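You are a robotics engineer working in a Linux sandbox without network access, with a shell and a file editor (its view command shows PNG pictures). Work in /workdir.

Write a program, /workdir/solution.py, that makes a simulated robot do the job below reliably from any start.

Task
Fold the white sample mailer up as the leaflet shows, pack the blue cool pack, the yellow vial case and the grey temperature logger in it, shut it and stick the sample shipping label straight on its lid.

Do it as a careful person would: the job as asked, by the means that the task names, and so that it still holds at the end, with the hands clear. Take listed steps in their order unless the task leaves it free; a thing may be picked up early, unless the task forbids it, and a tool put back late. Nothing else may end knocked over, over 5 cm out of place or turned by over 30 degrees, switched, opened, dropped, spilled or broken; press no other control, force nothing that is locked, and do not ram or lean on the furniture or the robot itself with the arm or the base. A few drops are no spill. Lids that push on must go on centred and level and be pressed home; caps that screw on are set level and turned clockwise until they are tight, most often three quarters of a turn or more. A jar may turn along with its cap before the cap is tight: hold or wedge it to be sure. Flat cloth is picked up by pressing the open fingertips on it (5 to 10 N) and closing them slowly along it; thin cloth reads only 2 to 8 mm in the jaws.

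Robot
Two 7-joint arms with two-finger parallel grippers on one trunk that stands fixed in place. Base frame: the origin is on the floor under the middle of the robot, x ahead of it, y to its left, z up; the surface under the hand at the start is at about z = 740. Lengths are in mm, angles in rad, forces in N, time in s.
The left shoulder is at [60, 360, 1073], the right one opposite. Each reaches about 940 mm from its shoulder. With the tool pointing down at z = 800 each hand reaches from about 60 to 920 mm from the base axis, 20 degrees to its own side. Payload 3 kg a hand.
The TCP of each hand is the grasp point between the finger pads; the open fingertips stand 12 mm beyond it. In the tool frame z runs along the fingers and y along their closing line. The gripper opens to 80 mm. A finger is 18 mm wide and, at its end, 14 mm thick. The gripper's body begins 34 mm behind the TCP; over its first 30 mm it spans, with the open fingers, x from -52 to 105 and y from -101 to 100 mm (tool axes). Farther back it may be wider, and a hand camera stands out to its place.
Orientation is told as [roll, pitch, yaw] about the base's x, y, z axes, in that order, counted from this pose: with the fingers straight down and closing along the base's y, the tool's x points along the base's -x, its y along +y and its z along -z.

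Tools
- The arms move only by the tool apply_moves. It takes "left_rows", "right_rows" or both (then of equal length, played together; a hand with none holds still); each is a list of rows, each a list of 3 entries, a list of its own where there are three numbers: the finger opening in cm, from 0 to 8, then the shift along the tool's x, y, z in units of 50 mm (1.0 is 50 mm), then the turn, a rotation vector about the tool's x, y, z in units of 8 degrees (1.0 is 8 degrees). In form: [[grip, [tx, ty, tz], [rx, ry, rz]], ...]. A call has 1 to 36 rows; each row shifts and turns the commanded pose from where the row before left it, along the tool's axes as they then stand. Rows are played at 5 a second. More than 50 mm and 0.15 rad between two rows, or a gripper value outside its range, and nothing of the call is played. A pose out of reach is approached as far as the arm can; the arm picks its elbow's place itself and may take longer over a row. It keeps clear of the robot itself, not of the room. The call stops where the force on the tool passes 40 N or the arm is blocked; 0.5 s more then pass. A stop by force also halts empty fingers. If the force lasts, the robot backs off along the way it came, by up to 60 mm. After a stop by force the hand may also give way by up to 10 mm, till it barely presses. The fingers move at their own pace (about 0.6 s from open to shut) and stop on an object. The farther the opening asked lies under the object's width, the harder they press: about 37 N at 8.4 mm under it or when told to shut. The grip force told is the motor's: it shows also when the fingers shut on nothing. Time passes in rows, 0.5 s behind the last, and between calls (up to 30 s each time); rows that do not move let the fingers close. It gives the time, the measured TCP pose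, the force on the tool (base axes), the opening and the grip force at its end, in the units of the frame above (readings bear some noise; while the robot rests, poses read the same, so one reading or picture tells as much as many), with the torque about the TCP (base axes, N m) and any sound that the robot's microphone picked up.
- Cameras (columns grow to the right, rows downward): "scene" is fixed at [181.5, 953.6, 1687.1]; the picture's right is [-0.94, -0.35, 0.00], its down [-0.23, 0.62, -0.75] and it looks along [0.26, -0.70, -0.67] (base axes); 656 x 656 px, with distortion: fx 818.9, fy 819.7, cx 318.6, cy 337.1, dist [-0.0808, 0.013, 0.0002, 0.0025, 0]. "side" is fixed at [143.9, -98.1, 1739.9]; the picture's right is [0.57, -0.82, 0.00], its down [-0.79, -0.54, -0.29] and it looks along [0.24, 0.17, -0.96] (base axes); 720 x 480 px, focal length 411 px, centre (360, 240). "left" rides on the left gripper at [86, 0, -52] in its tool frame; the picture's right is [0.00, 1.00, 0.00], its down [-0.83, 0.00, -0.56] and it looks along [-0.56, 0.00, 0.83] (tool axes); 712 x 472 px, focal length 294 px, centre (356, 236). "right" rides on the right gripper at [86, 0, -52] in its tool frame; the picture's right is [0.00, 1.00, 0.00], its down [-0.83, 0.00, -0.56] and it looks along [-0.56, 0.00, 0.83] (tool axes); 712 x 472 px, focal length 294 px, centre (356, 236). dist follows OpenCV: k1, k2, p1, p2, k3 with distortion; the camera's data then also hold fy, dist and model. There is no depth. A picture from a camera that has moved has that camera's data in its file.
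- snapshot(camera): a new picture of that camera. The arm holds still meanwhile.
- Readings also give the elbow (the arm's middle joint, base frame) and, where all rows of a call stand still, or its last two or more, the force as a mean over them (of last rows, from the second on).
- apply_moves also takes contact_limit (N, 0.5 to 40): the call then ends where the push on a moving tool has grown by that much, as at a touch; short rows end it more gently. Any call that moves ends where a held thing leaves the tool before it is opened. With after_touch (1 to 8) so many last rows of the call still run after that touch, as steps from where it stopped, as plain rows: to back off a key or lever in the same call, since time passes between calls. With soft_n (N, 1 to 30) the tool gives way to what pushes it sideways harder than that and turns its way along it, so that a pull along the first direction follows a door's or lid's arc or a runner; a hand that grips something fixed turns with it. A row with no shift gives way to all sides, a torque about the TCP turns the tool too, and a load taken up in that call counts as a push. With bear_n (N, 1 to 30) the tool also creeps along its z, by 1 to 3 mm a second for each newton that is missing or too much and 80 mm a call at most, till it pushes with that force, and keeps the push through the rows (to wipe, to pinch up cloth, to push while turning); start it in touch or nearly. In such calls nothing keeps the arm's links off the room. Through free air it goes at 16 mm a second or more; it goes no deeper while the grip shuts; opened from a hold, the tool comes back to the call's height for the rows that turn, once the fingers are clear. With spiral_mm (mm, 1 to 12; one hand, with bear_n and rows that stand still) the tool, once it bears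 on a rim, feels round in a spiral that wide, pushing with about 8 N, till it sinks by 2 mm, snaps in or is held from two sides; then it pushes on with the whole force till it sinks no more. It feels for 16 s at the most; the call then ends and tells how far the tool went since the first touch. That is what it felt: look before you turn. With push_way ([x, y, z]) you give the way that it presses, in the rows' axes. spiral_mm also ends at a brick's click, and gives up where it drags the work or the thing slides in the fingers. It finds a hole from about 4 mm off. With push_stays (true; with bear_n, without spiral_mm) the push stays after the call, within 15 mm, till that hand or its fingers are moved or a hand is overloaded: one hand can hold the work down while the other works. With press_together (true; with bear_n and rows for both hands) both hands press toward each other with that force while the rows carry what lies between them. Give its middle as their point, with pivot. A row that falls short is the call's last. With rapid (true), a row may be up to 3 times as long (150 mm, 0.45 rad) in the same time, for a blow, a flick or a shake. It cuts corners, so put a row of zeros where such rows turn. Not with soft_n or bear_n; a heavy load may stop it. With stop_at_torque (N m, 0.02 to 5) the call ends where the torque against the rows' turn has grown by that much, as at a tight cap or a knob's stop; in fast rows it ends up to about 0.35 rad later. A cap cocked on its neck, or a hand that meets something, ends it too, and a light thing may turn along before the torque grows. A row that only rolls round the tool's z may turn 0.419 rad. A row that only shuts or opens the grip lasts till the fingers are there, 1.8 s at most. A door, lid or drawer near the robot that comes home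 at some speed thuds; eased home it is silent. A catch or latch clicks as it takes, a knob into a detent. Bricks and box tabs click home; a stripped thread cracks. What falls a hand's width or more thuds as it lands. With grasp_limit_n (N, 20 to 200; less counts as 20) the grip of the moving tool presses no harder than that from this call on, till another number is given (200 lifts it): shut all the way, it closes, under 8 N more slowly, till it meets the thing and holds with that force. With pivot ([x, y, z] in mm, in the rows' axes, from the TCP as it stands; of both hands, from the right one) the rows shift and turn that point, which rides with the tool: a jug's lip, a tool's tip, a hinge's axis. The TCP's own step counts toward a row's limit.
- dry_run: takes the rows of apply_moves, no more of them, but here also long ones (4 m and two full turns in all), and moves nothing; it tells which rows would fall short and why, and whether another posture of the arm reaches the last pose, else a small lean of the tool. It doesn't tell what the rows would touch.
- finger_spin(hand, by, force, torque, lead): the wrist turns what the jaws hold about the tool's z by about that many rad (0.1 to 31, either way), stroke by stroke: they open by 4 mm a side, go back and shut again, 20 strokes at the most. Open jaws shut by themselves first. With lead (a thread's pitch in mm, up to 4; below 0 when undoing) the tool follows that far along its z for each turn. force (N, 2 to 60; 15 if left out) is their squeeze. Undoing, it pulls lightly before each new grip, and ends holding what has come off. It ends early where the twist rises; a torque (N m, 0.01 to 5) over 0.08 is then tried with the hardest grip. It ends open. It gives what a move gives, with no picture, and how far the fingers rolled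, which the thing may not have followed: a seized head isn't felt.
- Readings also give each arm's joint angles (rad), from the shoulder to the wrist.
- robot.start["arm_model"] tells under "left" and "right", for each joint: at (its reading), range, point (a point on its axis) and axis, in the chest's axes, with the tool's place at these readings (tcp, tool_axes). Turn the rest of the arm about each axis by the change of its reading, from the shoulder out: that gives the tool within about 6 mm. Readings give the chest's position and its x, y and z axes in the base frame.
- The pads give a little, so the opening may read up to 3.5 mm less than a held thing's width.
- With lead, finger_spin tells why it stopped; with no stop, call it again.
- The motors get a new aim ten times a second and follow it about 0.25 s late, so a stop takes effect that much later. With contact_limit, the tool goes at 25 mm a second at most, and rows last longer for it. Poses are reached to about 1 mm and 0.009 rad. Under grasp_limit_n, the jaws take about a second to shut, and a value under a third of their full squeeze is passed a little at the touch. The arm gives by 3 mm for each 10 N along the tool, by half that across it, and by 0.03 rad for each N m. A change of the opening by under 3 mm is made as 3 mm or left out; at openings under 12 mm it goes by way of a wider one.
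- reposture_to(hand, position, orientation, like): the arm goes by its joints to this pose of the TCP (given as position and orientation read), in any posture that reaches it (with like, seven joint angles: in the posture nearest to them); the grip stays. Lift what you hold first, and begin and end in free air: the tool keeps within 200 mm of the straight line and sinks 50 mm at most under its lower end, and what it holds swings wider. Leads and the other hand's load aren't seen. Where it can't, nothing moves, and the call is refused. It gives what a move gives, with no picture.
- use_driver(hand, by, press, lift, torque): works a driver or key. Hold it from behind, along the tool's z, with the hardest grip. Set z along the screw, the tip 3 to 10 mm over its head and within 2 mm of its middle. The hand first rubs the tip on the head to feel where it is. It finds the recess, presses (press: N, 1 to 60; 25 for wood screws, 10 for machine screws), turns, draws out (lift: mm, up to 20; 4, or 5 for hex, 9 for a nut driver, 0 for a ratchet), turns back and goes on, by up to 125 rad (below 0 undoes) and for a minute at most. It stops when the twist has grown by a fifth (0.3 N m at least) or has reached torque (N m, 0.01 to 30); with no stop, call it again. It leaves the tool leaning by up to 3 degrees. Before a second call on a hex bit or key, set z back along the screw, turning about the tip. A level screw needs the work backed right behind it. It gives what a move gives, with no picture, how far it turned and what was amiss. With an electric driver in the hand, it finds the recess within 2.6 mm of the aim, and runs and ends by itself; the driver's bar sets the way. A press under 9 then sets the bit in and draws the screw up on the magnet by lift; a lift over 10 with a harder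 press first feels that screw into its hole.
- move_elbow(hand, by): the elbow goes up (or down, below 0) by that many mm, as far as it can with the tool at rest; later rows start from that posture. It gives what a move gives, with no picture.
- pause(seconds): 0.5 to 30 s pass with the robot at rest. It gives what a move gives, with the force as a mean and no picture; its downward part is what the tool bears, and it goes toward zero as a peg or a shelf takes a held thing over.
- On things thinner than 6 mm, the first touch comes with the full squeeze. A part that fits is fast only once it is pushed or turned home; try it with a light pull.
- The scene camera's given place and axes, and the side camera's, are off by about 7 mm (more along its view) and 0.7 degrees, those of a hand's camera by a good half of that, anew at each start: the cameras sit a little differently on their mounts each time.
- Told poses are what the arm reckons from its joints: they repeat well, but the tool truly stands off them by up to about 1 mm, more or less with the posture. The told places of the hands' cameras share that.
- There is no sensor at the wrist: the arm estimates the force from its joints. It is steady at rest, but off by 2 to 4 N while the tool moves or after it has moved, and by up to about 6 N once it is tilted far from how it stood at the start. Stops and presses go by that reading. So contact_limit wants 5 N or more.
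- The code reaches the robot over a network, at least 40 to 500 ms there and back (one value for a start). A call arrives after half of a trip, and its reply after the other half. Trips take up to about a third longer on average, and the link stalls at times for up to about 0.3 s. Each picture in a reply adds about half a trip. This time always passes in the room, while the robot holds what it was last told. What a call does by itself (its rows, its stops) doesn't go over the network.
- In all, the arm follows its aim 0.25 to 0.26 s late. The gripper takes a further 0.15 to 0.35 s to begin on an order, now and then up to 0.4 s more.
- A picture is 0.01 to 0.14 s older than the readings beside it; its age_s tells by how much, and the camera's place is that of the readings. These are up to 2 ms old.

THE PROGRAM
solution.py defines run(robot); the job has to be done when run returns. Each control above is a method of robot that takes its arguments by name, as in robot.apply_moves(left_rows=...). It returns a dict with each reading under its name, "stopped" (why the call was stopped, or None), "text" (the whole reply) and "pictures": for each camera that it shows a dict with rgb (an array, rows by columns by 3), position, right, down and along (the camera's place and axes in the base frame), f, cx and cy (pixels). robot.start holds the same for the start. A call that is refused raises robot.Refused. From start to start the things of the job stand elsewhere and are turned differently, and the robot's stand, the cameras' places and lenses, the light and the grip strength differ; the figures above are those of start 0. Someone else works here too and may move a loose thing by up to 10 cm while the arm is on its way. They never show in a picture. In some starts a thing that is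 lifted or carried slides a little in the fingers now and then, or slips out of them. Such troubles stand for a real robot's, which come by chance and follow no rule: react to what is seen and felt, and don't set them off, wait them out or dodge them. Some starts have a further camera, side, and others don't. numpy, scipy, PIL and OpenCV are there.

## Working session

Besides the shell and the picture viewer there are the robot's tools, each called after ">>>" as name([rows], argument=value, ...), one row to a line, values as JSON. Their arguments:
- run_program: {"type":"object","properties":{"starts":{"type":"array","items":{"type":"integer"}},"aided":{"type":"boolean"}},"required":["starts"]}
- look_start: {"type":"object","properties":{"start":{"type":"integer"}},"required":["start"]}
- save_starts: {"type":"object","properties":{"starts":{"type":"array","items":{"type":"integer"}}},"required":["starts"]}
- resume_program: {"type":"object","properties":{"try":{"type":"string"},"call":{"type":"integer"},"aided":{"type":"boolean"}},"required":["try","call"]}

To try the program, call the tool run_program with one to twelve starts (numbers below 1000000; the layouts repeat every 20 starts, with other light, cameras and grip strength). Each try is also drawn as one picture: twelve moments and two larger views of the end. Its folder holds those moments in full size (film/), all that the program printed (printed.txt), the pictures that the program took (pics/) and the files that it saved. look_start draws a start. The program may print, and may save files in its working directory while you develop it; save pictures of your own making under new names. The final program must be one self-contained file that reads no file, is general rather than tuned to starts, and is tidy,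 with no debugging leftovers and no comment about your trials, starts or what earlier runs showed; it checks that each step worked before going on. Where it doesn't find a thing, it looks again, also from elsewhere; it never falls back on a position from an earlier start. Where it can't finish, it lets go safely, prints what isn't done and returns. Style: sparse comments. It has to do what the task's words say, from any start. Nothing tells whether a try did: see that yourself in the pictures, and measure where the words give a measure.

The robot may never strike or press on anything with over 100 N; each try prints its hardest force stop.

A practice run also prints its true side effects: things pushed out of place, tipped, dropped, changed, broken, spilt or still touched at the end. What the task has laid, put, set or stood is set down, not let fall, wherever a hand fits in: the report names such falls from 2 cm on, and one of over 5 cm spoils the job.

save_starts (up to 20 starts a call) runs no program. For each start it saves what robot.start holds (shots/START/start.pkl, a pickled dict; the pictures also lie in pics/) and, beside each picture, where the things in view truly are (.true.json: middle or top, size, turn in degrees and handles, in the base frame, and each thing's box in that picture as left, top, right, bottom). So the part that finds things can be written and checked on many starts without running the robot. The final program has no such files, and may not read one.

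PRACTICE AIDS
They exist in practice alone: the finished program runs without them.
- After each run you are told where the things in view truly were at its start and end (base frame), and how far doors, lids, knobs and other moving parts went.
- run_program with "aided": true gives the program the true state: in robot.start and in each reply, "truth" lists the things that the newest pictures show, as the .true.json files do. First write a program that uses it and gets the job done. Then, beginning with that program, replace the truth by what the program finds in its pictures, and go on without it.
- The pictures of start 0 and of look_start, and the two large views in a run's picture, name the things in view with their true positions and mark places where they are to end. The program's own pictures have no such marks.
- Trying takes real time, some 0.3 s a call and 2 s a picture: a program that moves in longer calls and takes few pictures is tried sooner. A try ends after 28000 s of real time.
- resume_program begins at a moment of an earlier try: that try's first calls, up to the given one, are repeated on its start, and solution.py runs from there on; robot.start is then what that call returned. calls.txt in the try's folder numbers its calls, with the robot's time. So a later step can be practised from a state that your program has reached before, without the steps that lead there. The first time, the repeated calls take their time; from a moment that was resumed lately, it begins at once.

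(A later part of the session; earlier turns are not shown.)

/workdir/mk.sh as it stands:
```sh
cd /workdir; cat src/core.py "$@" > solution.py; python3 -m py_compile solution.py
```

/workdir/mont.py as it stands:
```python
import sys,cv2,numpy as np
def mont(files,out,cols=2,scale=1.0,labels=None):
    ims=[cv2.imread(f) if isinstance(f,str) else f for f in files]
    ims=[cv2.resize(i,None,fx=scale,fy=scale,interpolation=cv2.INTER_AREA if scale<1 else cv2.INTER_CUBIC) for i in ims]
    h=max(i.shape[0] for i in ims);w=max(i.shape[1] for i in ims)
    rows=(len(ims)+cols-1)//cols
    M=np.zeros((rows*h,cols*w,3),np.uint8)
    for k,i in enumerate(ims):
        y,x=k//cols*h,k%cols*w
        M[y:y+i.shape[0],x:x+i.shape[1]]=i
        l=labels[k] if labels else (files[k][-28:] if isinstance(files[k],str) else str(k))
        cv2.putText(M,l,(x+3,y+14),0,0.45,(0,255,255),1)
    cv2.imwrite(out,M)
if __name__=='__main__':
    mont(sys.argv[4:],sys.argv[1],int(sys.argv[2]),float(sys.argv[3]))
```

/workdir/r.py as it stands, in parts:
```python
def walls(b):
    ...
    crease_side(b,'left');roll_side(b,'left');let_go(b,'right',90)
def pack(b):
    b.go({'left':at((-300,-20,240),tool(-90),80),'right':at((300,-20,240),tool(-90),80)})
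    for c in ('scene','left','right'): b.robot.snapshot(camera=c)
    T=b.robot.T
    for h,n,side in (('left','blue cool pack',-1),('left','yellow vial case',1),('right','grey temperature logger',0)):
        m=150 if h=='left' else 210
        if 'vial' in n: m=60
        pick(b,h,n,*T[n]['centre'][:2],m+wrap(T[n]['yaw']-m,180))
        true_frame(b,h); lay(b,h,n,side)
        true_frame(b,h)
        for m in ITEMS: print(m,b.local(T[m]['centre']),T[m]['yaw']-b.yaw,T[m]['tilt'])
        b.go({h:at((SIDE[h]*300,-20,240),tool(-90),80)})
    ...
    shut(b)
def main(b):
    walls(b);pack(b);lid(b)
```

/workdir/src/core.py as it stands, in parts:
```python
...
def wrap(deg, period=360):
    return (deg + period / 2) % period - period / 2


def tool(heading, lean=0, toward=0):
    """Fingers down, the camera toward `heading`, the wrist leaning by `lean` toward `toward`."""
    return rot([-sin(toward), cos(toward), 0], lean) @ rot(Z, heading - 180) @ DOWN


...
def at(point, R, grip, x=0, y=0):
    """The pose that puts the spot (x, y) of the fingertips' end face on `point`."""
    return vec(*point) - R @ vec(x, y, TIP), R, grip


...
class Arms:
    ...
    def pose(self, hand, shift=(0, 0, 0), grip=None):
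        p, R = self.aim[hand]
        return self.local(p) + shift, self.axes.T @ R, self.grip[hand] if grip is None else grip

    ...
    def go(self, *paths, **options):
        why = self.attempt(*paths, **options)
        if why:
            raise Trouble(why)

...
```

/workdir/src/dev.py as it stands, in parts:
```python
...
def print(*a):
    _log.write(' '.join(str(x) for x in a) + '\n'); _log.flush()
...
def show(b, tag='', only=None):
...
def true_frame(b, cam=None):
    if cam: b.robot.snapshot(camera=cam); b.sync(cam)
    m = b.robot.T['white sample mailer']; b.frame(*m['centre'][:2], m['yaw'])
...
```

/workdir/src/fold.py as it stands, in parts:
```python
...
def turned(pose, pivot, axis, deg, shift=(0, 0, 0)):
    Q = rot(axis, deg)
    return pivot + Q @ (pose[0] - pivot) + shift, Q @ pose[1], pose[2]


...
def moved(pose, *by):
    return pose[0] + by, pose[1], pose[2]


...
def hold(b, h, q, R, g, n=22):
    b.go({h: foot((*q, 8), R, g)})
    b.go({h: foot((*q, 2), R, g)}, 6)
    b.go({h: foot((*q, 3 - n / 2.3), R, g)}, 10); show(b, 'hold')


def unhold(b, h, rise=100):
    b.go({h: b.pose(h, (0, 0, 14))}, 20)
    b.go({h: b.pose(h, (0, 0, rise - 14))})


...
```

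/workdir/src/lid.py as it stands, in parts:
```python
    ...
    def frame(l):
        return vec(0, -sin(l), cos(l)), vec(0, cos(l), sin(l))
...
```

```bash
cd /workdir; sed -i '/^12=12/d' src/lid.py; ./mk.sh src/dev.py src/fold.py src/pack.py src/lid.py r.py; python3 fake.py "[(510,20)]" "b.go({'left':wing_pose('left',60),'right':at((40,-60,260),tool(0),80)});shut(b)"; ls runs | head -30 | tr '\n' ' '; wc -l e?.py f?.py g?.py; cat e2.py | head -40; for r in 004 005 006; do head -c 1800 runs/${r}*/printed.txt; echo ----; done
```

```text
-- 510 20
002_start7 003_start7 004_start17 005_start17 006_start17 007_start17 008_start17 009_start17 010_start17 011_start17 012_start17 013_start17 014_start11 015_start15 016_start15 017_start15 018_start15 019_start15 020_start15 021_start15 022_start11 023_start11 024_start11 025_start11 026_start12 027_start11 028_start12 029_start11 030_start11 031_start11    40 e1.py
   41 e2.py
   36 e3.py
   22 e4.py
   53 f1.py
   55 f2.py
   46 f3.py
   15 g1.py
   24 g2.py
  332 total

def hold(b,h,q,R,g,n=20):
    b.go({h:[foot((*q,45),R,g),foot((*q,7),R,g)]})
    b.go({h:foot((*q,2),R,g)},6);show(b)
    b.go({h:foot((*q,3-n/2.3),R,g)},10);show(b,'hold')
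def run(robot):
    b=Arms(Spy(robot));true_frame(b)
    RL=tool(0,45,180);R=tool(180,45,0)
    b.go({'left':at((-40,0,120),RL,60),'right':at((60,-140,120),R,0)});show(b)
    hold(b,'left',(-5,-5),RL,60,22)
    P=lambda v,z:foot((10,v-14,z),R,0)
    b.go({'right':[P(-120,30),P(-120,6)]});true_frame(b,'right')
    b.go({'right':[P(-118,0.6),P(-113,0.6)]},8);show(b)
    b.go({'right':[P(-113.5+v,z) for v,z in ((10,0.6),(11,10),(13,17),(16,22))]},12);show(b)
    b.go({'right':[P(-116,22),P(-116,3)]},40);show(b);true_frame(b)
    b.go({'right':P(-114,0.6)},10)
    for v,z in ((8,0.6),(9,10),(13,17),(18,24),(24,32)):
        b.go({'right':P(-113.5+v,z)},15);show(b)
    if ang(b,'front wall')<8: return
    arc=lambda A:[P(-56.5-57*cos(a)-1.5*sin(a),57*sin(a)-9) for a in A]
    b.go({'right':arc((45,35,25))+[P(-125,20)]},60);show(b,'rest')
    b.go({'right':at((60,-140,120),R,0),'left':b.pose('left',(0,0,60))});true_frame(b,'left');show(b)
    RL=tool(180,20,180)
    b.go({'left':at((-175,0,120),RL,76)});true_frame(b,'left')
    hold(b,'left',(-175,0),RL,76,22)
    R=tool(-90,10,-90);P=lambda v,z:at((-30,v,z),R,0,x=-9)
    b.go({'right':[P(-125,100),P(-125,6),P(-112,6)]});show(b)
    def arc(a0,a1):
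        w=[]
        for a in np.linspace(a0,a1,int(abs(a1-a0)/10)+2):
            if a<85: w.append(P(-56.5-57*cos(a)-1.5*sin(a)+0.17*14,max(6,57*sin(a)-14)))
            else: w.append(P(-56.5-44*cos(a)-1.5*sin(a),1.5+44*sin(a)-1.5*cos(a)))
        return w
    a0=20
    for a,t in ((90,0),(90,0),(90,20),(120,0),(120,20),(150,0),(160,0),(170,0),(178,0),(178,10)):
        b.go({'right':arc(a0,a)},60,wait=1);show(b,a)
        if ang(b,'front wall')<30: return
        if t: b.robot.pause(seconds=t);show(b,'held')
        a0=35 if a<130 else 55
        b.go({'right':arc(a,a0)},60,wait=1);show(b,'   rest')
[1 t=4 ] l [-99.8  20.1 120.5] e[0.2 0.1 0.5] 0.4° F[-0.1 -1.5  0.6] r [  60.4 -134.8  119.7] e[ 0.4  0.2 -0.3] 0.2° F[ 1.6 -0.3 -0.5] | box [0. 0. 1.] y-90.0 t0 
[6 t=6 ] l [-55.9  20.2  25.9] e[-0.3  0.2 -0.5] 0.2° F[-1.5 -0.7 -0.4] r [  59.8 -135.2   21.6] e[-0.2 -0.2 -0.4] 0.1° F[ 1.3 -2.2  1.4] | box [0. 0. 1.] y-90.0 t0 
[7 t=8 touch] l [-56.4  20.   25.9] e[-0.8  0.  -0.5] 0.1° F[-0.9 -0.8 -2.1] r [  60.3 -134.6    7.3] e[ 0.3  0.4 -0.7] 0.1° F[-0.2  0.1 -0.4] | box [0. 0. 1.] y-90.0 t0 
[8 t=9 still] l [-56.4  20.1  25.9] e[-0.8  0.1 -0.5] 0.1° F[-1.  -0.9 -2.2] r [  60.2 -134.6    7.5] e[ 0.2  0.4 -0.5] 0.1° F[-0.2  0.2 -0.4] | box [0. 0. 1.] y-90.0 t0 
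[9 t=11 pause] l [-56.4  20.   25.9] e[-0.8  0.  -0.5] 0.1° F[-1.  -0.8 -2.2] r [  60.2 -134.6    7.5] e[ 0.2  0.4 -0.5] 0.1° F[-0.2  0.2 -0.4] | box [0. 0. 1.] y-90.0 t0 
[10 t=12 -1] l [-56.4  20.1  25.9] e[-0.8  0.1 -0.5] 0.1° F[-0.9 -0.8 -2. ] r [  60.2 -134.7    6.5] e[ 0.2  0.3 -0.5] 0.1° F[-0.5 -0.2 -0.5] | box [0. 0. 1.] y-90.0 t0 
[11 t=14 still] l [-56.4  20.1  25.9] e[-0.8  0.1 -0.5] 0.1° F[-0.9 -0.8 -2. ] r [  60.2 -134.7    6.5] e[ 0.2  0.3 -0.5] 0.1° F[-0.5 -0.2 -0.5] | box [0. 0. 1.] y-90.0 t0 
[12 t=15 12] l [-56.4  20.1  25.9] e[-0.8  0.1 -0.5] 0.1° F[-1.  -0.8 -2. ] r [  60.2 -134.6   11.9] e[ 0.2  0.4 -0.1] 0.1° F[ 1.4 -0.6 -1.4] | box [0. 0. 1.] y-90.0 t0 
[13 t=17 12.5] l [-56.4  20.1  25.9] e[-0.8  0.1 -0.5] 0.1° F[-1.1 -0.9 -2.2] r [  60.2 -134.6   11.9] e[ 0.2  0.4 -0.6] 0.1° F[ 1.5 -0.7 -1.5] | box [0. 0. 1.] y-90.0 t0 
[14 t=18 13] l [-56.4  20.1  25.9] e[-0.8  0.1 -0.5] 0.1° F[-1. -1. -2.] r [  60.4 -134.5   12.9] e[ 0.4  0.5 -0.1] 0.1° F[ 0.7 -0.1 -1.3] | box [0. 0. 1.] y-90.0 t0 
[15 t=20 13.5] l [-56.4  20.1  25.9] e[-0.8  0.1 -0.5] 0.1° F[-1.1 -1.1 -2.1] r [  6----
[2 t=5 ] l [-55.9  20.1  26.2] e[-0.3  0.1 -0.2] 0.2° F[-1.9  0.8 -1.5] r [  60.  -135.6   21.6] e[-0.  -0.6 -0.4] 0.1° F[ 2.5 -0.2 -2.4] | box [0. 0. 1.] y-90.0 t0 
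[3 t=7 hold] l [-56.2  20.1  17.2] e[-0.6  0.1  4.8] 0.3° F[-0.7 -4.3 11.3] r [  60.4 -134.8   12.1] e[ 0.4  0.2 -0.2] 0.1° F[-1.  -1.4 -0.3] | box [0. 0. 1.] y-90.0 t0 
[5 t=9 -123] l [-56.2  20.1  17.2] e[-0.6  0.1  4.8] 0.3° F[-0.9 -4.4 11.2] r [  60.5 -123.    12.4] e[0.5 0.  0.1] 0.1° F[ 0.4 -0.2 -2. ] | box [0. 0. 1.] y-90.0 t0 
[6 t=11 -122] l [-56.2  20.1  17.2] e[-0.6  0.1  4.8] 0.3° F[-0.8 -4.2 11.1] r [  60.1 -122.5   12.5] e[ 0.1 -0.5  0.2] 0.1° F[ 0.6 -2.3 -1.9] | box [0. 0. 1.] y-90.0 t0 
[7 t=12 -121] l [-56.2  20.3  17.2] e[-0.6  0.3  4.8] 0.3° F[-0.8 -3.6 10.7] r [  60.5 -122.    12.7] e[ 0.5 -1.   0.4] 0.2° F[ 0.3 -3.7 -1.4] | box [0. 1. 1.] y-90.0 t0 
[8 t=14 -120] l [-56.2  21.   17.2] e[-0.6  1.   4.8] 0.3° F[-0.9 -1.1 11.3] r [  60.6 -120.3   11.9] e[ 0.6 -0.3 -0.4] 0.1° F[ 0.8 -4.3 -0.3] | box [0. 2. 1.] y-89.0 t0 
[9 t=15 -119] l [-56.2  21.2  17.2] e[-0.6  1.2  4.8] 0.3° F[-0.8 -0.6 11.2] r [  60.6 -119.3   12.1] e[ 0.6 -0.3 -0.2] 0.1° F[ 0.6 -4.1 -0.7] | box [0. 3. 1.] y-89.0 t0 
[10 t=16 (13.3, -119)] l [-56.2  21.2  17.2] e[-0.6  1.2  4.8] 0.3° F[-0.8 -0.5 11.3] r [  60.5 -119.2   12.8] e[ 0.5 -0.2 -0.5] 0.1° F[ 1.7 -3.4 -2. ] | box [0. 3. 1.] y-89.0 t0 
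[11 t=18 (14.3, -119)] l [-56.2  21.2  17.2] e[-0.6  1.2  4.8] 0.3° F[-1.1 -0.6 11.3] r [  60.7 -119.4   14.1] e[ 0.7 -0.4 -0.2] 0.1° F[ 1.4 -1.5 -1.9] | box [0. 3. 1.] y-89.0 t0 fw=1
[12 t=19 (16, -119)] l [-56.2  21.2  17.2] e[-0.6  1.2  4.8] 0.3° F[-0.8 -0.7 11.4] r [  60.2 -119.4   16.1] e[ 0.2 -0.4  0.1] 0.1° F[ 1.2 -2.5 -0.7] | box [0. 3. 1.] y-89.0 t0 fw=1
[13 t=20 (18, -118.5)] l [-56.2  21.2  17.2] e[----
[2 t=7 ] l[ 0.1 27.  26.6] e[ 0.1  0.1 -0.1] F[-0.7  0.8 -1. ] r[  30.3 -134.2   21.6] e[ 0.3  0.8 -0.4] F[-0.  -0.5 -0.8] | box [0. 0. 1.] y-90.0 t0 
[3 t=10 hold] l[-0.4 27.  17.4] e[-0.4  0.1  6.7] F[-4.  -7.4 20.3] r[  30.9 -134.6   10.3] e[0.9 0.4 0.3] F[-0.4 -0.5  1. ] | box [0. 0. 1.] y-90.0 t0 
[5 t=12 -122] r[  30.3 -121.9   10. ] e[0.3 0.1 0. ] F[ 0.4 -1.6 -0.7] | box [0. 1. 1.] y-90.0 t0 
[6 t=14 -121] r[  30.5 -121.5   10.1] e[ 0.5 -0.5  0.1] F[ 0.2 -3.4 -1.2] | box [0. 2. 1.] y-90.0 t0 
[7 t=15 -120] r[  30.5 -120.9    9.7] e[ 0.5 -0.9 -0.3] F[ 0.6 -5.2 -0.5] | box [0. 2. 1.] y-90.0 t0 
[8 t=16 -119] r[  30.6 -120.7    9.7] e[ 0.6 -1.7 -0.3] F[ 0.7 -6.8 -0.2] | box [0. 2. 1.] y-90.0 t0 
[9 t=18 -118] r[  31.2 -119.2    9.9] e[ 1.2 -1.2 -0.1] F[ 0.7 -7.1  0.5] | box [1. 4. 1.] y-90.0 t0 
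[10 t=19 (11, -118)] r[  31.2 -119.2   10.4] e[ 1.2 -1.2 -0.6] F[-0.4 -6.5 -0.4] | box [1. 4. 1.] y-90.0 t0 
[11 t=20 (12, -118)] r[  31.1 -119.1   10.8] e[ 1.1 -1.1 -1.2] F[-0.5 -6.6 -1. ] | box [1. 4. 1.] y-90.0 t0 
[12 t=22 (13, -118)] r[  30.4 -119.1   12.4] e[ 0.4 -1.1 -0.6] F[ 0.5 -5.5 -0.7] | box [1. 4. 1.] y-90.0 t0 fw=2
[13 t=23 (14, -118)] r[  30.6 -119.    12.9] e[ 0.6 -1.  -1.1] F[-0.5 -6.8 -1.1] | box [1. 4. 1.] y-90.0 t0 fw=3
[14 t=24 (16, -118)] r[  30.4 -118.9   15.6] e[ 0.4 -0.9 -0.4] F[ 0.5 -6.3 -1.4] | box [1. 4. 1.] y-90.0 t0 fw=2
[15 t=26 (18, -118)] r[  30.5 -117.5   18.1] e[0.5 0.5 0.1] F[ 1.7 -0.  -1.9] | box [1. 4. 1.] y-90.0 t0 fw=1
[16 t=27 (21, -117.5)] r[  30.  -116.7   21.2] e[-0.   0.8  0.2] F[ 0.9 -0.2 -0.9] | box [1. 4. 1.] y-90.0 t0 fw=1
[17 t=28 (25, -115)] r[  30.4 -114.5   24.7] e[ 0.4  0.5 -0.3] F[-0.3 -0.1 -0.1] | box [1. 4. 1.] y-90.0 t0 fw=1
[18 t=30 (28, -112)] r[  30.4 -111.4   28.1] e[0.4 0.6 0.1] F[ 0.1 -0.   0.2] | box [1. 4. 1.]----Traceback (most recent call last):
  File "/workdir/fake.py", line 38, in <module>
    print('--',x,y);b=Arms(Fake());b.frame(x,y,-90);exec(sys.argv[2])
                                                    ~~~~^^^^^^^^^^^^^
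  File "<string>", line 1, in <module>
  File "<string>", line 126, in go
  File "<string>", line 149, in attempt
  File "/workdir/fake.py", line 25, in apply_moves
    G=min(G,gap(XA,pack([(s.frames('left'),s.frames('right'))]))[0])
                   ~~~~^^^^^^^^^^^^^^^^^^^^^^^^^^^^^^^^^^^^^^^^
  File "steps", line 329, in pack
AttributeError: 'list' object has no attribute 'go'
```

```bash
cd /workdir; python3 - <<'EOF'
s=open('r.py').read()
s=s.replace("def pack(b)","def fill(b)").replace("pack(b);","fill(b);").replace("        if 'vial' in n: m=60\n","")
s=s.replace("def main(b):\n    walls(b)","""def main(b):
    T=b.robot.T; v=T['yellow vial case']; print(b.robot.start['pictures']['scene']['position'], {n:(t['centre'],t['yaw']) for n,t in T.items() if 'yaw' in t and 'centre' in t})
    b.frame(*v['centre'][:2],150+wrap(v['yaw']-150,180)+90)
    P=lambda z,g: at((0,0,z),tool(-90),g)
    b.go({'left':[P(200,80),P(40,80)]});b.go({'left':P(7,80)},60);b.go({'left':P(7,0)},wait=4,grasp_limit_n=25);b.go({'left':P(15,0)},60)
    b.frame(620,370,-90);b.go({'left':P(15,0)},150);b.go({'left':P(7,0)},30);b.go({'left':P(7,70)},wait=3);b.go({'left':P(200,70)});show(b);true_frame(b)
    walls(b)""")
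open('r.py','w').write(s)
EOF
./mk.sh src/dev.py src/fold.py src/pack.py src/lid.py r.py; python3 fake.py "[(510,20)]" "b.go({'left':wing_pose('left',60),'right':at((40,-60,260),tool(0),80)});shut(b)"
```

```text
-- 510 20
```

```bash
cd /workdir; cp r.py r_full.py; cat > r.py <<'EOF'
def main(b):
    T=b.robot.T; box=(*b.origin[:2],b.yaw)
    lab=lambda tag:(show(b,tag,'x'),print('    label',{k:v for k,v in T['sample shipping label'].items() if k not in('name','box')},'sample shipping label' in b.robot.fresh))
    # friction drag
    R=tool(-90)
    b.go({'left':at((-250,0,200),R,80),'right':at((0,30,60),R,80)})
    hold(b,'right',(0,30),R,80,10)
    b.go({'right':moved(b.pose('right'),-30,0,0)},40);show(b,'drag')
    b.go({'right':turned(b.pose('right'),b.pose('right')[0],Z,15)},40,20);show(b,'twist')
    b.go({'right':turned(b.pose('right'),b.pose('right')[0],Z,-10)},40,20);show(b,'twist')
    unhold(b,'right',200);true_frame(b,'right');box=(*b.origin[:2],b.yaw)
    L=T['sample shipping label']; b.frame(*L['centre'][:2],L['yaw'])
    b.go({'right':at((0,-60,170),tool(-90),80)});b.robot.snapshot(camera='right')
    R=tool(0,55,-90)
    P=lambda v,z,g:at((0,v,z),R,g)
    b.go({'right':[P(-90,140,30),P(-55,92,30)]});b.robot.snapshot(camera='right')
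    b.go({'right':P(-26,75,30)},40);lab('at')
    b.go({'right':P(-26,75,0)},wait=4,grasp_limit_n=25);lab('pinch');b.robot.snapshot(camera='right')
    for v,z in ((-36,80),(-56,90),(-86,105),(-110,130)):
        b.go({'right':P(v,z,0)},30,loaded=True);lab((v,z))
    b.robot.snapshot(camera='right')
    b.frame(*box)
    Q=lambda v,z,g:at((20,v,z),R,g)
    b.go({'right':Q(-26,110,0),'left':at((-120,20,60),tool(180,20,180),0)},100);b.robot.snapshot(camera='left');b.robot.snapshot(camera='right');lab('over')
    for z in (60,45,30,22):
        b.go({'right':Q(-26,z,0)},30,loaded=True);lab(z);b.robot.snapshot(camera='left');b.robot.snapshot(camera='right')
EOF
./mk.sh src/dev.py src/fold.py src/pack.py src/lid.py r.py
```

```text
(no output)
```

>>> run_program(starts=[11,31,14,17], aided=true)

```text
start 11: the program ran to its end; ended at 43 s after 34 calls; force stops 1, the hardest at 40 N; side effects: wm label is still touched; picture: runs/045_start11/film.png
truly, at the start (base frame, mm): white sample mailer middle [461.0, -40.0, 741.0], turned -95.0 degrees; blue cool pack middle [453.0, 276.0, 748.0], turned -2.0 degrees; white sample mailer inside top [465.0, -40.0, 743.0], turned -95.0 degrees; yellow vial case middle [680.0, 150.0, 749.0], turned -160.0 degrees; grey temperature logger middle [466.0, -414.0, 748.0], turned 57.0 degrees; sample shipping label middle [649.0, -354.0, 815.0], turned -106.0 degrees; white sample mailer left back ear middle [553.0, 68.0, 741.0], turned to 0.0 degrees (shut 90.0, open 0.0); white sample mailer left lid wing middle [639.0, 50.0, 741.0], turned to 0.0 degrees (shut 90.0, open 0.0); white sample mailer left inner wall middle [475.0, 146.0, 741.0], turned to 0.0 degrees (shut 90.0, open 0.0); white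 sample mailer left wall top middle [473.0, 115.0, 741.0], turned to 0.0 degrees (shut 90.0, open 0.0); white sample mailer left outer wall middle [470.0, 82.0, 741.0], turned to -0.0 degrees (shut 90.0, open 0.0); label feeder middle [690.0, -366.0, 777.0], turned -106.0 degrees; white sample mailer right inner wall middle [446.0, -226.0, 741.0], turned to 0.0 degrees (shut 90.0, open 0.0); white sample mailer right wall top middle [448.0, -194.0, 741.0], turned to 0.0 degrees (shut 90.0, open 0.0); white sample mailer right back ear middle [535.0, -161.0, 741.0], turned to 0.0 degrees (shut 90.0, open 0.0); white sample mailer lid middle [630.0, -53.0, 741.0], turned to -0.0 degrees (shut 90.0, open 0.0)
truly, at the end (base frame, mm): white sample mailer middle [467.0, -23.0, 742.0], turned -93.0 degrees; blue cool pack middle [453.0, 276.0, 748.0], turned -2.0 degrees; white sample mailer inside top [471.0, -23.0, 743.0], turned -93.0 degrees; yellow vial case middle [680.0, 150.0, 749.0], turned -160.0 degrees; grey temperature logger middle [466.0, -414.0, 748.0], turned 57.0 degrees; sample shipping label middle [457.0, -42.0, 763.0], turned -92.0 degrees; white sample mailer front wall middle [382.0, -18.0, 742.0], turned to -0.1 degrees (shut 90.0, open 0.0); white sample mailer left outer wall middle [473.0, 100.0, 742.0], turned to -0.0 degrees (shut 90.0, open 0.0); white sample mailer left wall top middle [475.0, 132.0, 742.0], turned to 0.0 degrees (shut 90.0, open 0.0); white sample mailer left inner wall middle [476.0, 164.0, 742.0], turned to -0.0 degrees (shut 90.0, open 0.0); white sample mailer left back ear middle [557.0, 87.0, 742.0], turned to 0.0 degrees (shut 90.0, open 0.0); white sample mailer right front ear middle [377.0, -133.0, 742.0],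 turned to 0.0 degrees (shut 90.0, open 0.0); white sample mailer right outer wall middle [460.0, -145.0, 742.0], turned to -0.0 degrees (shut 90.0, open 0.0); white sample mailer left front ear middle [389.0, 96.0, 742.0], turned to 0.0 degrees (shut 90.0, open 0.0); white sample mailer back wall middle [552.0, -27.0, 742.0], turned to 0.0 degrees (shut 90.0, open 0.0); white sample mailer right wall top middle [459.0, -178.0, 742.0], turned to -0.0 degrees (shut 90.0, open 0.0)
truly, parts that move: white sample mailer left back ear turns from 90 (shut) to 0 (open) degrees: 0 at the start, 0 to 0 on the way, 0 at the end; white sample mailer left lid wing turns from 90 (shut) to 0 (open) degrees: 0 at the start, 0 to 0 on the way, 0 at the end; white sample mailer left inner wall turns from 90 (shut) to 0 (open) degrees: 0 at the start, 0 to 0 on the way, -0 at the end; white sample mailer left wall top turns from 90 (shut) to 0 (open) degrees: 0 at the start, 0 to 0 on the way, 0 at the end; white sample mailer left outer wall turns from 90 (shut) to 0 (open) degrees: -0 at the start, -0 to -0 on the way, -0 at the end; white sample mailer right inner wall turns from 90 (shut) to 0 (open) degrees: 0 at the start, 0 to 0 on the way, -0 at the end; white sample mailer right wall top turns from 90 (shut) to 0 (open) degrees: 0 at the start, 0 to 0 on the way, -0 at the end; white sample mailer right back ear turns from 90 (shut) to 0 (open) degrees: 0 at the start, 0 to 0 on the way, 0 at the end

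start 31: the program ran to its end; ended at 9 s after 7 calls; force stops 1, the hardest at 40 N; side effects: none; picture: runs/045_start31/film.png
truly, at the start (base frame, mm): white sample mailer middle [461.0, -40.0, 741.0], turned -95.0 degrees; blue cool pack middle [453.0, 276.0, 748.0], turned -2.0 degrees; white sample mailer inside top [465.0, -40.0, 743.0], turned -95.0 degrees; yellow vial case middle [680.0, 150.0, 749.0], turned -160.0 degrees; grey temperature logger middle [466.0, -414.0, 748.0], turned 57.0 degrees; sample shipping label middle [649.0, -354.0, 815.0], turned -106.0 degrees; white sample mailer left back ear middle [553.0, 68.0, 741.0], turned to 0.0 degrees (shut 90.0, open 0.0); white sample mailer left inner wall middle [475.0, 146.0, 741.0], turned to 0.0 degrees (shut 90.0, open 0.0); white sample mailer left lid wing middle [639.0, 50.0, 741.0], turned to 0.0 degrees (shut 90.0, open 0.0); white sample mailer left wall top middle [473.0, 115.0, 741.0], turned to 0.0 degrees (shut 90.0, open 0.0); white sample mailer left outer wall middle [470.0, 82.0, 741.0], turned to -0.0 degrees (shut 90.0, open 0.0); label feeder middle [690.0, -366.0, 777.0], turned -106.0 degrees; white sample mailer back wall middle [546.0, -46.0, 741.0], turned to -0.0 degrees (shut 90.0, open 0.0); white sample mailer left front ear middle [386.0, 81.0, 741.0], turned to -0.0 degrees (shut 90.0, open 0.0); white sample mailer lid middle [630.0, -53.0, 741.0], turned to -0.0 degrees (shut 90.0, open 0.0); white sample mailer right inner wall middle [446.0, -226.0, 741.0], turned to 0.0 degrees (shut 90.0, open 0.0)
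truly, at the end (base frame, mm): white sample mailer middle [462.0, -37.0, 741.0], turned -95.0 degrees; blue cool pack middle [453.0, 276.0, 748.0], turned -2.0 degrees; white sample mailer inside top [466.0, -37.0, 743.0], turned -95.0 degrees; yellow vial case middle [680.0, 150.0, 749.0], turned -160.0 degrees; grey temperature logger middle [466.0, -414.0, 748.0], turned 57.0 degrees; sample shipping label middle [649.0, -354.0, 815.0], turned -106.0 degrees; white sample mailer back wall middle [547.0, -43.0, 741.0], turned to -0.0 degrees (shut 90.0, open 0.0); white sample mailer front wall middle [377.0, -30.0, 742.0], turned to 0.0 degrees (shut 90.0, open 0.0); white sample mailer left outer wall middle [472.0, 86.0, 742.0], turned to 0.0 degrees (shut 90.0, open 0.0); white sample mailer left back ear middle [555.0, 71.0, 742.0], turned to 0.0 degrees (shut 90.0, open 0.0); white sample mailer right outer wall middle [452.0, -159.0, 742.0], turned to 0.0 degrees (shut 90.0, open 0.0); white sample mailer right back ear middle [537.0, -158.0, 742.0], turned to 0.0 degrees (shut 90.0, open 0.0); white sample mailer lid middle [631.0, -50.0, 741.0], turned to 0.0 degrees (shut 90.0, open 0.0); white sample mailer left wall top middle [474.0, 118.0, 742.0], turned to -0.0 degrees (shut 90.0, open 0.0); white sample mailer right wall top middle [450.0, -191.0, 742.0], turned to -0.0 degrees (shut 90.0, open 0.0); white sample mailer left front ear middle [387.0, 85.0, 742.0], turned to 0.0 degrees (shut 90.0, open 0.0)
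truly, parts that move: white sample mailer left back ear turns from 90 (shut) to 0 (open) degrees: 0 at the start, 0 to 0 on the way, 0 at the end; white sample mailer left inner wall turns from 90 (shut) to 0 (open) degrees: 0 at the start, 0 to 0 on the way, 0 at the end; white sample mailer left lid wing turns from 90 (shut) to 0 (open) degrees: 0 at the start, 0 to 0 on the way, 0 at the end; white sample mailer left wall top turns from 90 (shut) to 0 (open) degrees: 0 at the start, 0 to 0 on the way, -0 at the end; white sample mailer left outer wall turns from 90 (shut) to 0 (open) degrees: -0 at the start, -0 to -0 on the way, 0 at the end; white sample mailer back wall turns from 90 (shut) to 0 (open) degrees: -0 at the start, -0 to -0 on the way, -0 at the end; white sample mailer left front ear turns from 90 (shut) to 0 (open) degrees: -0 at the start, -0 to -0 on the way, 0 at the end; white sample mailer lid turns from 90 (shut) to 0 (open) degrees: -0 at the start, -0 to -0 on the way, 0 at the end

start 14: the program ran to its end; ended at 43 s after 31 calls; force stops 1, the hardest at 40 N; side effects: wm label is still touched; picture: runs/045_start14/film.png
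truly, at the start (base frame, mm): white sample mailer middle [459.0, -130.0, 741.0], turned -94.0 degrees; blue cool pack middle [487.0, 257.0, 748.0], turned 22.0 degrees; white sample mailer inside top [463.0, -130.0, 743.0], turned -94.0 degrees; yellow vial case middle [668.0, 120.0, 749.0], turned 42.0 degrees; grey temperature logger middle [394.0, -423.0, 748.0], turned 53.0 degrees; sample shipping label middle [602.0, -366.0, 815.0], turned -66.0 degrees; white sample mailer left inner wall middle [472.0, 57.0, 741.0], turned to 0.0 degrees (shut 90.0, open 0.0); white sample mailer left wall top middle [470.0, 25.0, 741.0], turned to 0.0 degrees (shut 90.0, open 0.0); white sample mailer left outer wall middle [467.0, -7.0, 741.0], turned to -0.0 degrees (shut 90.0, open 0.0); white sample mailer left back ear middle [551.0, -21.0, 741.0], turned to 0.0 degrees (shut 90.0, open 0.0); white sample mailer left front ear middle [383.0, -9.0, 741.0], turned to -0.0 degrees (shut 90.0, open 0.0); white sample mailer right inner wall middle [445.0, -316.0, 741.0], turned to 0.0 degrees (shut 90.0, open 0.0); white sample mailer left lid wing middle [636.0, -39.0, 741.0], turned to 0.0 degrees (shut 90.0, open 0.0); white sample mailer right wall top middle [447.0, -284.0, 741.0], turned to 0.0 degrees (shut 90.0, open 0.0); white sample mailer back wall middle [544.0, -136.0, 741.0], turned to -0.0 degrees (shut 90.0, open 0.0); white sample mailer right outer wall middle [450.0, -252.0, 741.0], turned to -0.0 degrees (shut 90.0, open 0.0)
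truly, at the end (base frame, mm): white sample mailer middle [460.0, -114.0, 742.0], turned -92.0 degrees; blue cool pack middle [487.0, 257.0, 748.0], turned 22.0 degrees; white sample mailer inside top [464.0, -114.0, 743.0], turned -92.0 degrees; yellow vial case middle [668.0, 120.0, 749.0], turned 42.0 degrees; grey temperature logger middle [394.0, -423.0, 748.0], turned 53.0 degrees; sample shipping label middle [453.0, -133.0, 775.0], turned -92.0 degrees; white sample mailer left outer wall middle [465.0, 9.0, 742.0], turned to 0.0 degrees (shut 90.0, open 0.0); white sample mailer front wall middle [375.0, -110.0, 742.0], turned to 0.0 degrees (shut 90.0, open 0.0); white sample mailer left wall top middle [466.0, 41.0, 742.0], turned to 0.0 degrees (shut 90.0, open 0.0); white sample mailer left back ear middle [549.0, -3.0, 742.0], turned to 0.0 degrees (shut 90.0, open 0.0); white sample mailer left inner wall middle [468.0, 73.0, 742.0], turned to 0.0 degrees (shut 90.0, open 0.0); white sample mailer right front ear middle [371.0, -225.0, 742.0], turned to 0.0 degrees (shut 90.0, open 0.0); white sample mailer right outer wall middle [455.0, -236.0, 742.0], turned to 0.0 degrees (shut 90.0, open 0.0); white sample mailer left front ear middle [381.0, 4.0, 742.0], turned to 0.0 degrees (shut 90.0, open 0.0); white sample mailer back wall middle [546.0, -117.0, 741.0], turned to -0.0 degrees (shut 90.0, open 0.0); white sample mailer right wall top middle [453.0, -269.0, 742.0], turned to 0.0 degrees (shut 90.0, open 0.0)
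truly, parts that move: white sample mailer left inner wall turns from 90 (shut) to 0 (open) degrees: 0 at the start, 0 to 0 on the way, 0 at the end; white sample mailer left wall top turns from 90 (shut) to 0 (open) degrees: 0 at the start, 0 to 0 on the way, 0 at the end; white sample mailer left outer wall turns from 90 (shut) to 0 (open) degrees: -0 at the start, -0 to -0 on the way, 0 at the end; white sample mailer left back ear turns from 90 (shut) to 0 (open) degrees: 0 at the start, 0 to 0 on the way, 0 at the end; white sample mailer left front ear turns from 90 (shut) to 0 (open) degrees: -0 at the start, -0 to -0 on the way, 0 at the end; white sample mailer right inner wall turns from 90 (shut) to 0 (open) degrees: 0 at the start, 0 to 0 on the way, -0 at the end; white sample mailer left lid wing turns from 90 (shut) to 0 (open) degrees: 0 at the start, 0 to 0 on the way, 0 at the end; white sample mailer right wall top turns from 90 (shut) to 0 (open) degrees: 0 at the start, 0 to 0 on the way, 0 at the end

start 17: the program ran to its end; ended at 50 s after 39 calls; force stops 0; side effects: wm label is still touched; wm box is still touched; wm box front is still touched; picture: runs/045_start17/film.png
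truly, at the start (base frame, mm): white sample mailer middle [437.0, 33.0, 741.0], turned -90.0 degrees; blue cool pack middle [693.0, 344.0, 748.0], turned 105.0 degrees; white sample mailer inside top [441.0, 33.0, 743.0], turned -90.0 degrees; yellow vial case middle [604.0, 224.0, 749.0], turned 27.0 degrees; grey temperature logger middle [412.0, -343.0, 748.0], turned 36.0 degrees; sample shipping label middle [666.0, -287.0, 815.0], turned -73.0 degrees; white sample mailer right inner wall middle [437.0, -153.0, 741.0], turned to 0.0 degrees (shut 90.0, open 0.0); white sample mailer right wall top middle [437.0, -121.0, 741.0], turned to 0.0 degrees (shut 90.0, open 0.0); white sample mailer right back ear middle [521.0, -82.0, 741.0], turned to 0.0 degrees (shut 90.0, open 0.0); white sample mailer right outer wall middle [437.0, -89.0, 741.0], turned to -0.0 degrees (shut 90.0, open 0.0); white sample mailer right lid wing middle [608.0, -70.0, 741.0], turned to 0.0 degrees (shut 90.0, open 0.0); label feeder middle [707.0, -274.0, 777.0], turned -73.0 degrees; white sample mailer left back ear middle [522.0, 148.0, 741.0], turned to 0.0 degrees (shut 90.0, open 0.0); white sample mailer left inner wall middle [438.0, 220.0, 741.0], turned to 0.0 degrees (shut 90.0, open 0.0); white sample mailer left wall top middle [438.0, 188.0, 741.0], turned to 0.0 degrees (shut 90.0, open 0.0); white sample mailer left outer wall middle [437.0, 156.0, 741.0], turned to -0.0 degrees (shut 90.0, open 0.0)
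truly, at the end (base frame, mm): white sample mailer middle [436.0, 48.0, 757.0], turned -89.0 degrees; blue cool pack middle [693.0, 344.0, 748.0], turned 105.0 degrees; white sample mailer inside top [440.0, 48.0, 758.0], turned -89.0 degrees; yellow vial case middle [604.0, 224.0, 749.0], turned 27.0 degrees; grey temperature logger middle [412.0, -343.0, 748.0], turned 36.0 degrees; sample shipping label middle [440.0, 30.0, 766.0], turned -89.0 degrees; white sample mailer front wall middle [353.0, 47.0, 743.0], turned to -21.1 degrees (shut 90.0, open 0.0); white sample mailer left outer wall middle [434.0, 171.0, 756.0], turned to 0.0 degrees (shut 90.0, open 0.0); white sample mailer left wall top middle [433.0, 203.0, 755.0], turned to -0.0 degrees (shut 90.0, open 0.0); white sample mailer left back ear middle [518.0, 165.0, 759.0], turned to 0.0 degrees (shut 90.0, open 0.0); white sample mailer left inner wall middle [433.0, 235.0, 755.0], turned to -0.0 degrees (shut 90.0, open 0.0); white sample mailer right outer wall middle [438.0, -74.0, 758.0], turned to 0.0 degrees (shut 90.0, open 0.0); white sample mailer right front ear middle [356.0, -68.0, 745.0], turned to 0.7 degrees (shut 90.0, open 0.0); white sample mailer back wall middle [522.0, 50.0, 760.0], turned to -0.6 degrees (shut 90.0, open 0.0); white sample mailer left front ear middle [352.0, 162.0, 743.0], turned to 0.0 degrees (shut 90.0, open 0.0); white sample mailer right wall top middle [439.0, -106.0, 758.0], turned to 0.0 degrees (shut 90.0, open 0.0)
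truly, parts that move: white sample mailer right inner wall turns from 90 (shut) to 0 (open) degrees: 0 at the start, 0 to 0 on the way, -0 at the end; white sample mailer right wall top turns from 90 (shut) to 0 (open) degrees: 0 at the start, 0 to 0 on the way, 0 at the end; white sample mailer right back ear turns from 90 (shut) to 0 (open) degrees: 0 at the start, 0 to 0 on the way, 0 at the end; white sample mailer right outer wall turns from 90 (shut) to 0 (open) degrees: -0 at the start, -0 to -0 on the way, 0 at the end; white sample mailer right lid wing turns from 90 (shut) to 0 (open) degrees: 0 at the start, 0 to 0 on the way, 0 at the end; white sample mailer left back ear turns from 90 (shut) to 0 (open) degrees: 0 at the start, 0 to 0 on the way, 0 at the end; white sample mailer left inner wall turns from 90 (shut) to 0 (open) degrees: 0 at the start, 0 to 0 on the way, -0 at the end; white sample mailer left wall top turns from 90 (shut) to 0 (open) degrees: 0 at the start, 0 to 0 on the way, -0 at the end
```

```bash
cd /workdir; for d in $(ls -d runs/* | tail -4); do stat -c '%y %n' $d/solution.py $d/log.txt | cut -c12-19,36-; done;  d=$(ls -d runs/* | tail -4 | head -1); cat $d/log.txt | sed 's/  */ /g;s/\[ /[/g;s/ \]/]/g' | cut -c1-260
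```

```text
22:21:57 runs/045_start11/solution.py
22:22:47 runs/045_start11/log.txt
22:21:58 runs/045_start14/solution.py
22:22:45 runs/045_start14/log.txt
22:21:57 runs/045_start17/solution.py
22:22:59 runs/045_start17/log.txt
22:21:58 runs/045_start31/solution.py
22:22:07 runs/045_start31/log.txt
[4 t=6 hold] r[0.5 30.1 15.1] e[0.5 0.1 4.1] F[4 -2 11] g80 | box [0. 0. 1.] y0.0 t0 
[5 t=8 drag] r[-30.2 30.7 15.2] e[-0.2 0.7 4.2] F[6 -1 9] g80 | box [-18.1 0.4 1.] y0.0 t0 
[6 t=9 twist] r[-31.3 30.2 15.1] e[-1.3 0.2 4.1] F[1 1 10] g80 | box [-17.2 1.5 1.] y3.0 t0 
[7 t=10 twist] r[-30.7 30.6 15.1] e[-0.7 0.6 4.1] F[4 0 11] g80 | box [-16.9 -1.5 1.] y2.0 t0 
[15 t=24 at] r[0.6 -37.3 82.] e[0.6 -1.2 -0.1] F[1 2 1] g30 | box [-266.4 -272. 2.] y13.0 t0 
 label {'centre': [649.0, -354.0, 815.0], 'size': [70.0, 80.0, 0.0], 'yaw': -106.0, 'tilt': 0, 'foot_top_z': [814.0, 816.0]} True
[16 t=26 pinch] r[0.5 -35.1 89.5] e[0.5 1. 7.4] F[3 2 15] g0 | box [-266.4 -272. 2.] y13.0 t0 
 label {'centre': [651.0, -355.0, 823.0], 'size': [70.0, 80.0, 0.0], 'yaw': -106.0, 'tilt': 0, 'foot_top_z': [815.0, 830.0]} True
[18 t=28 (-36, 80)] r[1. -47.8 86.4] e[1. -1.7 -0.7] F[1 3 0] g0 | box [-266.4 -272. 2.] y13.0 t0 
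 label {'centre': [637.0, -351.0, 821.0], 'size': [70.0, 80.0, 0.0], 'yaw': -106.0, 'tilt': 23, 'foot_top_z': [811.0, 831.0]} True
[19 t=29 (-56, 90)] r[0.3 -66.8 96.6] e[0.3 -0.7 -0.5] F[2 3 -1] g0 | box [-266.4 -272. 2.] y13.0 t0 
 label {'centre': [621.0, -346.0, 826.0], 'size': [70.0, 80.0, 0.0], 'yaw': -106.0, 'tilt': 13, 'foot_top_z': [815.0, 837.0]} True
[20 t=31 (-86, 105)] r[0.2 -96.8 112.4] e[0.2 -0.7 0.3] F[2 2 -2] g0 | box [-266.4 -272. 2.] y13.0 t0 
 label {'centre': [586.0, -336.0, 827.0], 'size': [70.0, 80.0, 0.0], 'yaw': -106.0, 'tilt': 40, 'foot_top_z': [802.0, 853.0]} True
[21 t=32 (-110, 130)] r[0.7 -121. 137.2] e[0.7 -0.9 0.1] F[2 1 -2] g0 | box [-266.4 -272. 2.] y13.0 t0 
 label {'centre': [562.0, -330.0, 852.0], 'size': [70.0, 80.0, 0.0], 'yaw': -106.0, 'tilt': 40, 'foot_top_z': [827.0, 877.0]} True
[25 t=36 over] l[-124.5 20. 71.2] e[-0.3 0. -0.4] F[1 0 -1] g0 r[19.5 -36.7 116.4] e[-0.5 -0.7 -0.7] F[3 1 -1] g0 | box [0. 0. 2.] y0.0 t0 
 label {'centre': [454.0, -42.0, 831.0], 'size': [70.0, 80.0, 0.0], 'yaw': -93.0, 'tilt': 40, 'foot_top_z': [806.0, 857.0]} True
[26 t=39 60] r[20.3 -37.1 66.2] e[0.3 -1. -0.9] F[2 1 0] g0 | box [0. 0. 2.] y0.0 t0 
 label {'centre': [454.0, -43.0, 781.0], 'size': [70.0, 80.0, 0.0], 'yaw': -93.0, 'tilt': 40, 'foot_top_z': [755.0, 806.0]} True
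[29 t=41 45] r[20.3 -37.4 51.7] e[0.3 -1.3 -0.4] F[3 -1 1] g0 | box [0. 0. 2.] y0.0 t0 
 label {'centre': [455.0, -43.0, 767.0], 'size': [70.0, 80.0, 0.0], 'yaw': -93.0, 'tilt': 38, 'foot_top_z': [743.0, 792.0]} True
 ! 32 stopped in row 3 (right hand): the force on the tool passed its limit at 40 N 
[32 t=42 TROUBLE stopped in row 3 (right hand): the force] r[19.6 -38.1 42.6] e[0. 0. 0.] F[4 1 1] g0 | box [-0.3 6. 2.] y0.0 t0 
[34 t=42 end] r[19.6 -38.1 42.6] e[0. 0. 0.] F[4 1 1] g0 | box [-0.3 6. 2.] y0.0 t0 
[0.1 0.4 0.4 2.4 0.7 0.3 -1.8] [0.7 0.5 0.2 2.5 -2. 0.9 1.2]
```

```bash
cd /workdir; tail -5 runs/045_start31/log.txt | cut -c1-200; ls runs/045_start17/pics/*.png | xargs -n1 basename | tr '\n' ' '; P=runs/045_start17/pics; f=($(ls $P/*_right.png)); l=($(ls $P/*_left.png)); python3 mont.py v/a.png 3 0.75 ${f[1]} ${f[2]} ${f[3]} ${f[4]} ${l[0]} ${l[3]}; sed 's/  */ /g;s/\[ /[/g;s/ \]/]/g' runs/045_start17/log.txt | cut -c1-150 | sed -n '5,8p;19,30p'
```

```text
[4 t=7 hold] r[ 0.2 29.3 15.6] e[ 0.2 -0.7  4.6] F[ 4 -2  9] g80 | box [0. 0. 1.] y0.0 t0 
  ! 5 stopped in row 3 (right hand): the force on the tool passed its limit at 40 N 
[5 t=8 TROUBLE stopped in row 3 (right hand): the force] r[-5.1 30.5 15.7] e[0. 0. 0.] F[ 1  0 -1] g80 | box [-3.1  0.7  2. ] y0.0 t0 
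[7 t=8 end] r[-5.1 30.5 15.7] e[0. 0. 0.] F[ 1  0 -1] g80 | box [-3.1  0.7  1. ] y0.0 t0 
[ 0.3 -0.1  0.1  2.5  0.   0.7  0.2] [ 0.5  0.6  0.2  2.2 -0.2  0.4  0.9]
000_left.png 000_right.png 000_scene.png 000_side.png 012_right.png 015_right.png 018_right.png 021_right.png 028_right.png 030_left.png 032_right.png 034_left.png 035_right.png 037_left.png 038_right.png 041_left.png 042_right.png 044_left.png 045_right.png 046_left.png 047_right.png [15 t=26 at] r[-0.9 -35.8 81.2] e[-0.9 0.3 -0.9] F[2 -1 1] g30 | box [-388. -119.8 2.] y-16.0 t0 
 label {'centre': [666.0, -287.0, 815.0], 'size': [70.0, 80.0, 0.0], 'yaw': -73.0, 'tilt': 0, 'foot_top_z': [814.0, 816.0]} True
[16 t=29 pinch] r[-0.8 -34.8 89.1] e[-0.8 1.3 7.] F[3 3 18] g0 | box [-388. -119.8 2.] y-16.0 t0 
 label {'centre': [669.0, -285.0, 822.0], 'size': [70.0, 80.0, 0.0], 'yaw': -73.0, 'tilt': 0, 'foot_top_z': [815.0, 829.0]} True
[26 t=43 60] r[19.6 -36.5 66.4] e[-0.4 -0.5 -0.7] F[0 -1 -3] g0 | box [0. 0. 2.] y0.0 t0 
 label {'centre': [434.0, 30.0, 780.0], 'size': [70.0, 80.0, 0.0], 'yaw': -89.0, 'tilt': 40, 'foot_top_z': [754.0, 805.0]} True
[29 t=45 45] r[19.4 -36.4 51.1] e[-0.6 -0.4 -1.] F[1 0 0] g0 | box [0. 1. 3.] y0.0 t0 
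 label {'centre': [436.0, 30.0, 767.0], 'size': [70.0, 80.0, 0.0], 'yaw': -89.0, 'tilt': 35, 'foot_top_z': [744.0, 790.0]} True
[32 t=47 30] r[18.8 -37.5 39.2] e[-1.2 -1.5 2.1] F[1 -2 9] g0 | box [-0. -2. 23.] y0.0 t10 
 label {'centre': [439.0, 30.0, 770.0], 'size': [70.0, 80.0, 0.0], 'yaw': -88.0, 'tilt': 10, 'foot_top_z': [762.0, 778.0]} True
[35 t=48 22] r[18.9 -37.1 35.2] e[-1.1 -1.1 6.1] F[3 -3 23] g0 | box [1. -2. 17.] y0.0 t3 
 label {'centre': [440.0, 30.0, 766.0], 'size': [70.0, 80.0, 0.0], 'yaw': -89.0, 'tilt': 3, 'foot_top_z': [758.0, 774.0]} True
[39 t=48 end] r[18.9 -37.1 35.2] e[-1.1 -1.1 6.1] F[3 -3 23] g0 | box [1. -2. 17.] y0.0 t2 fw=-21
[0.3 0.2 0.2 2.6 1. 0.3 -2.1] [-0.3 1.3 1.2 2.4 -2.5 1.7 0.7]
```

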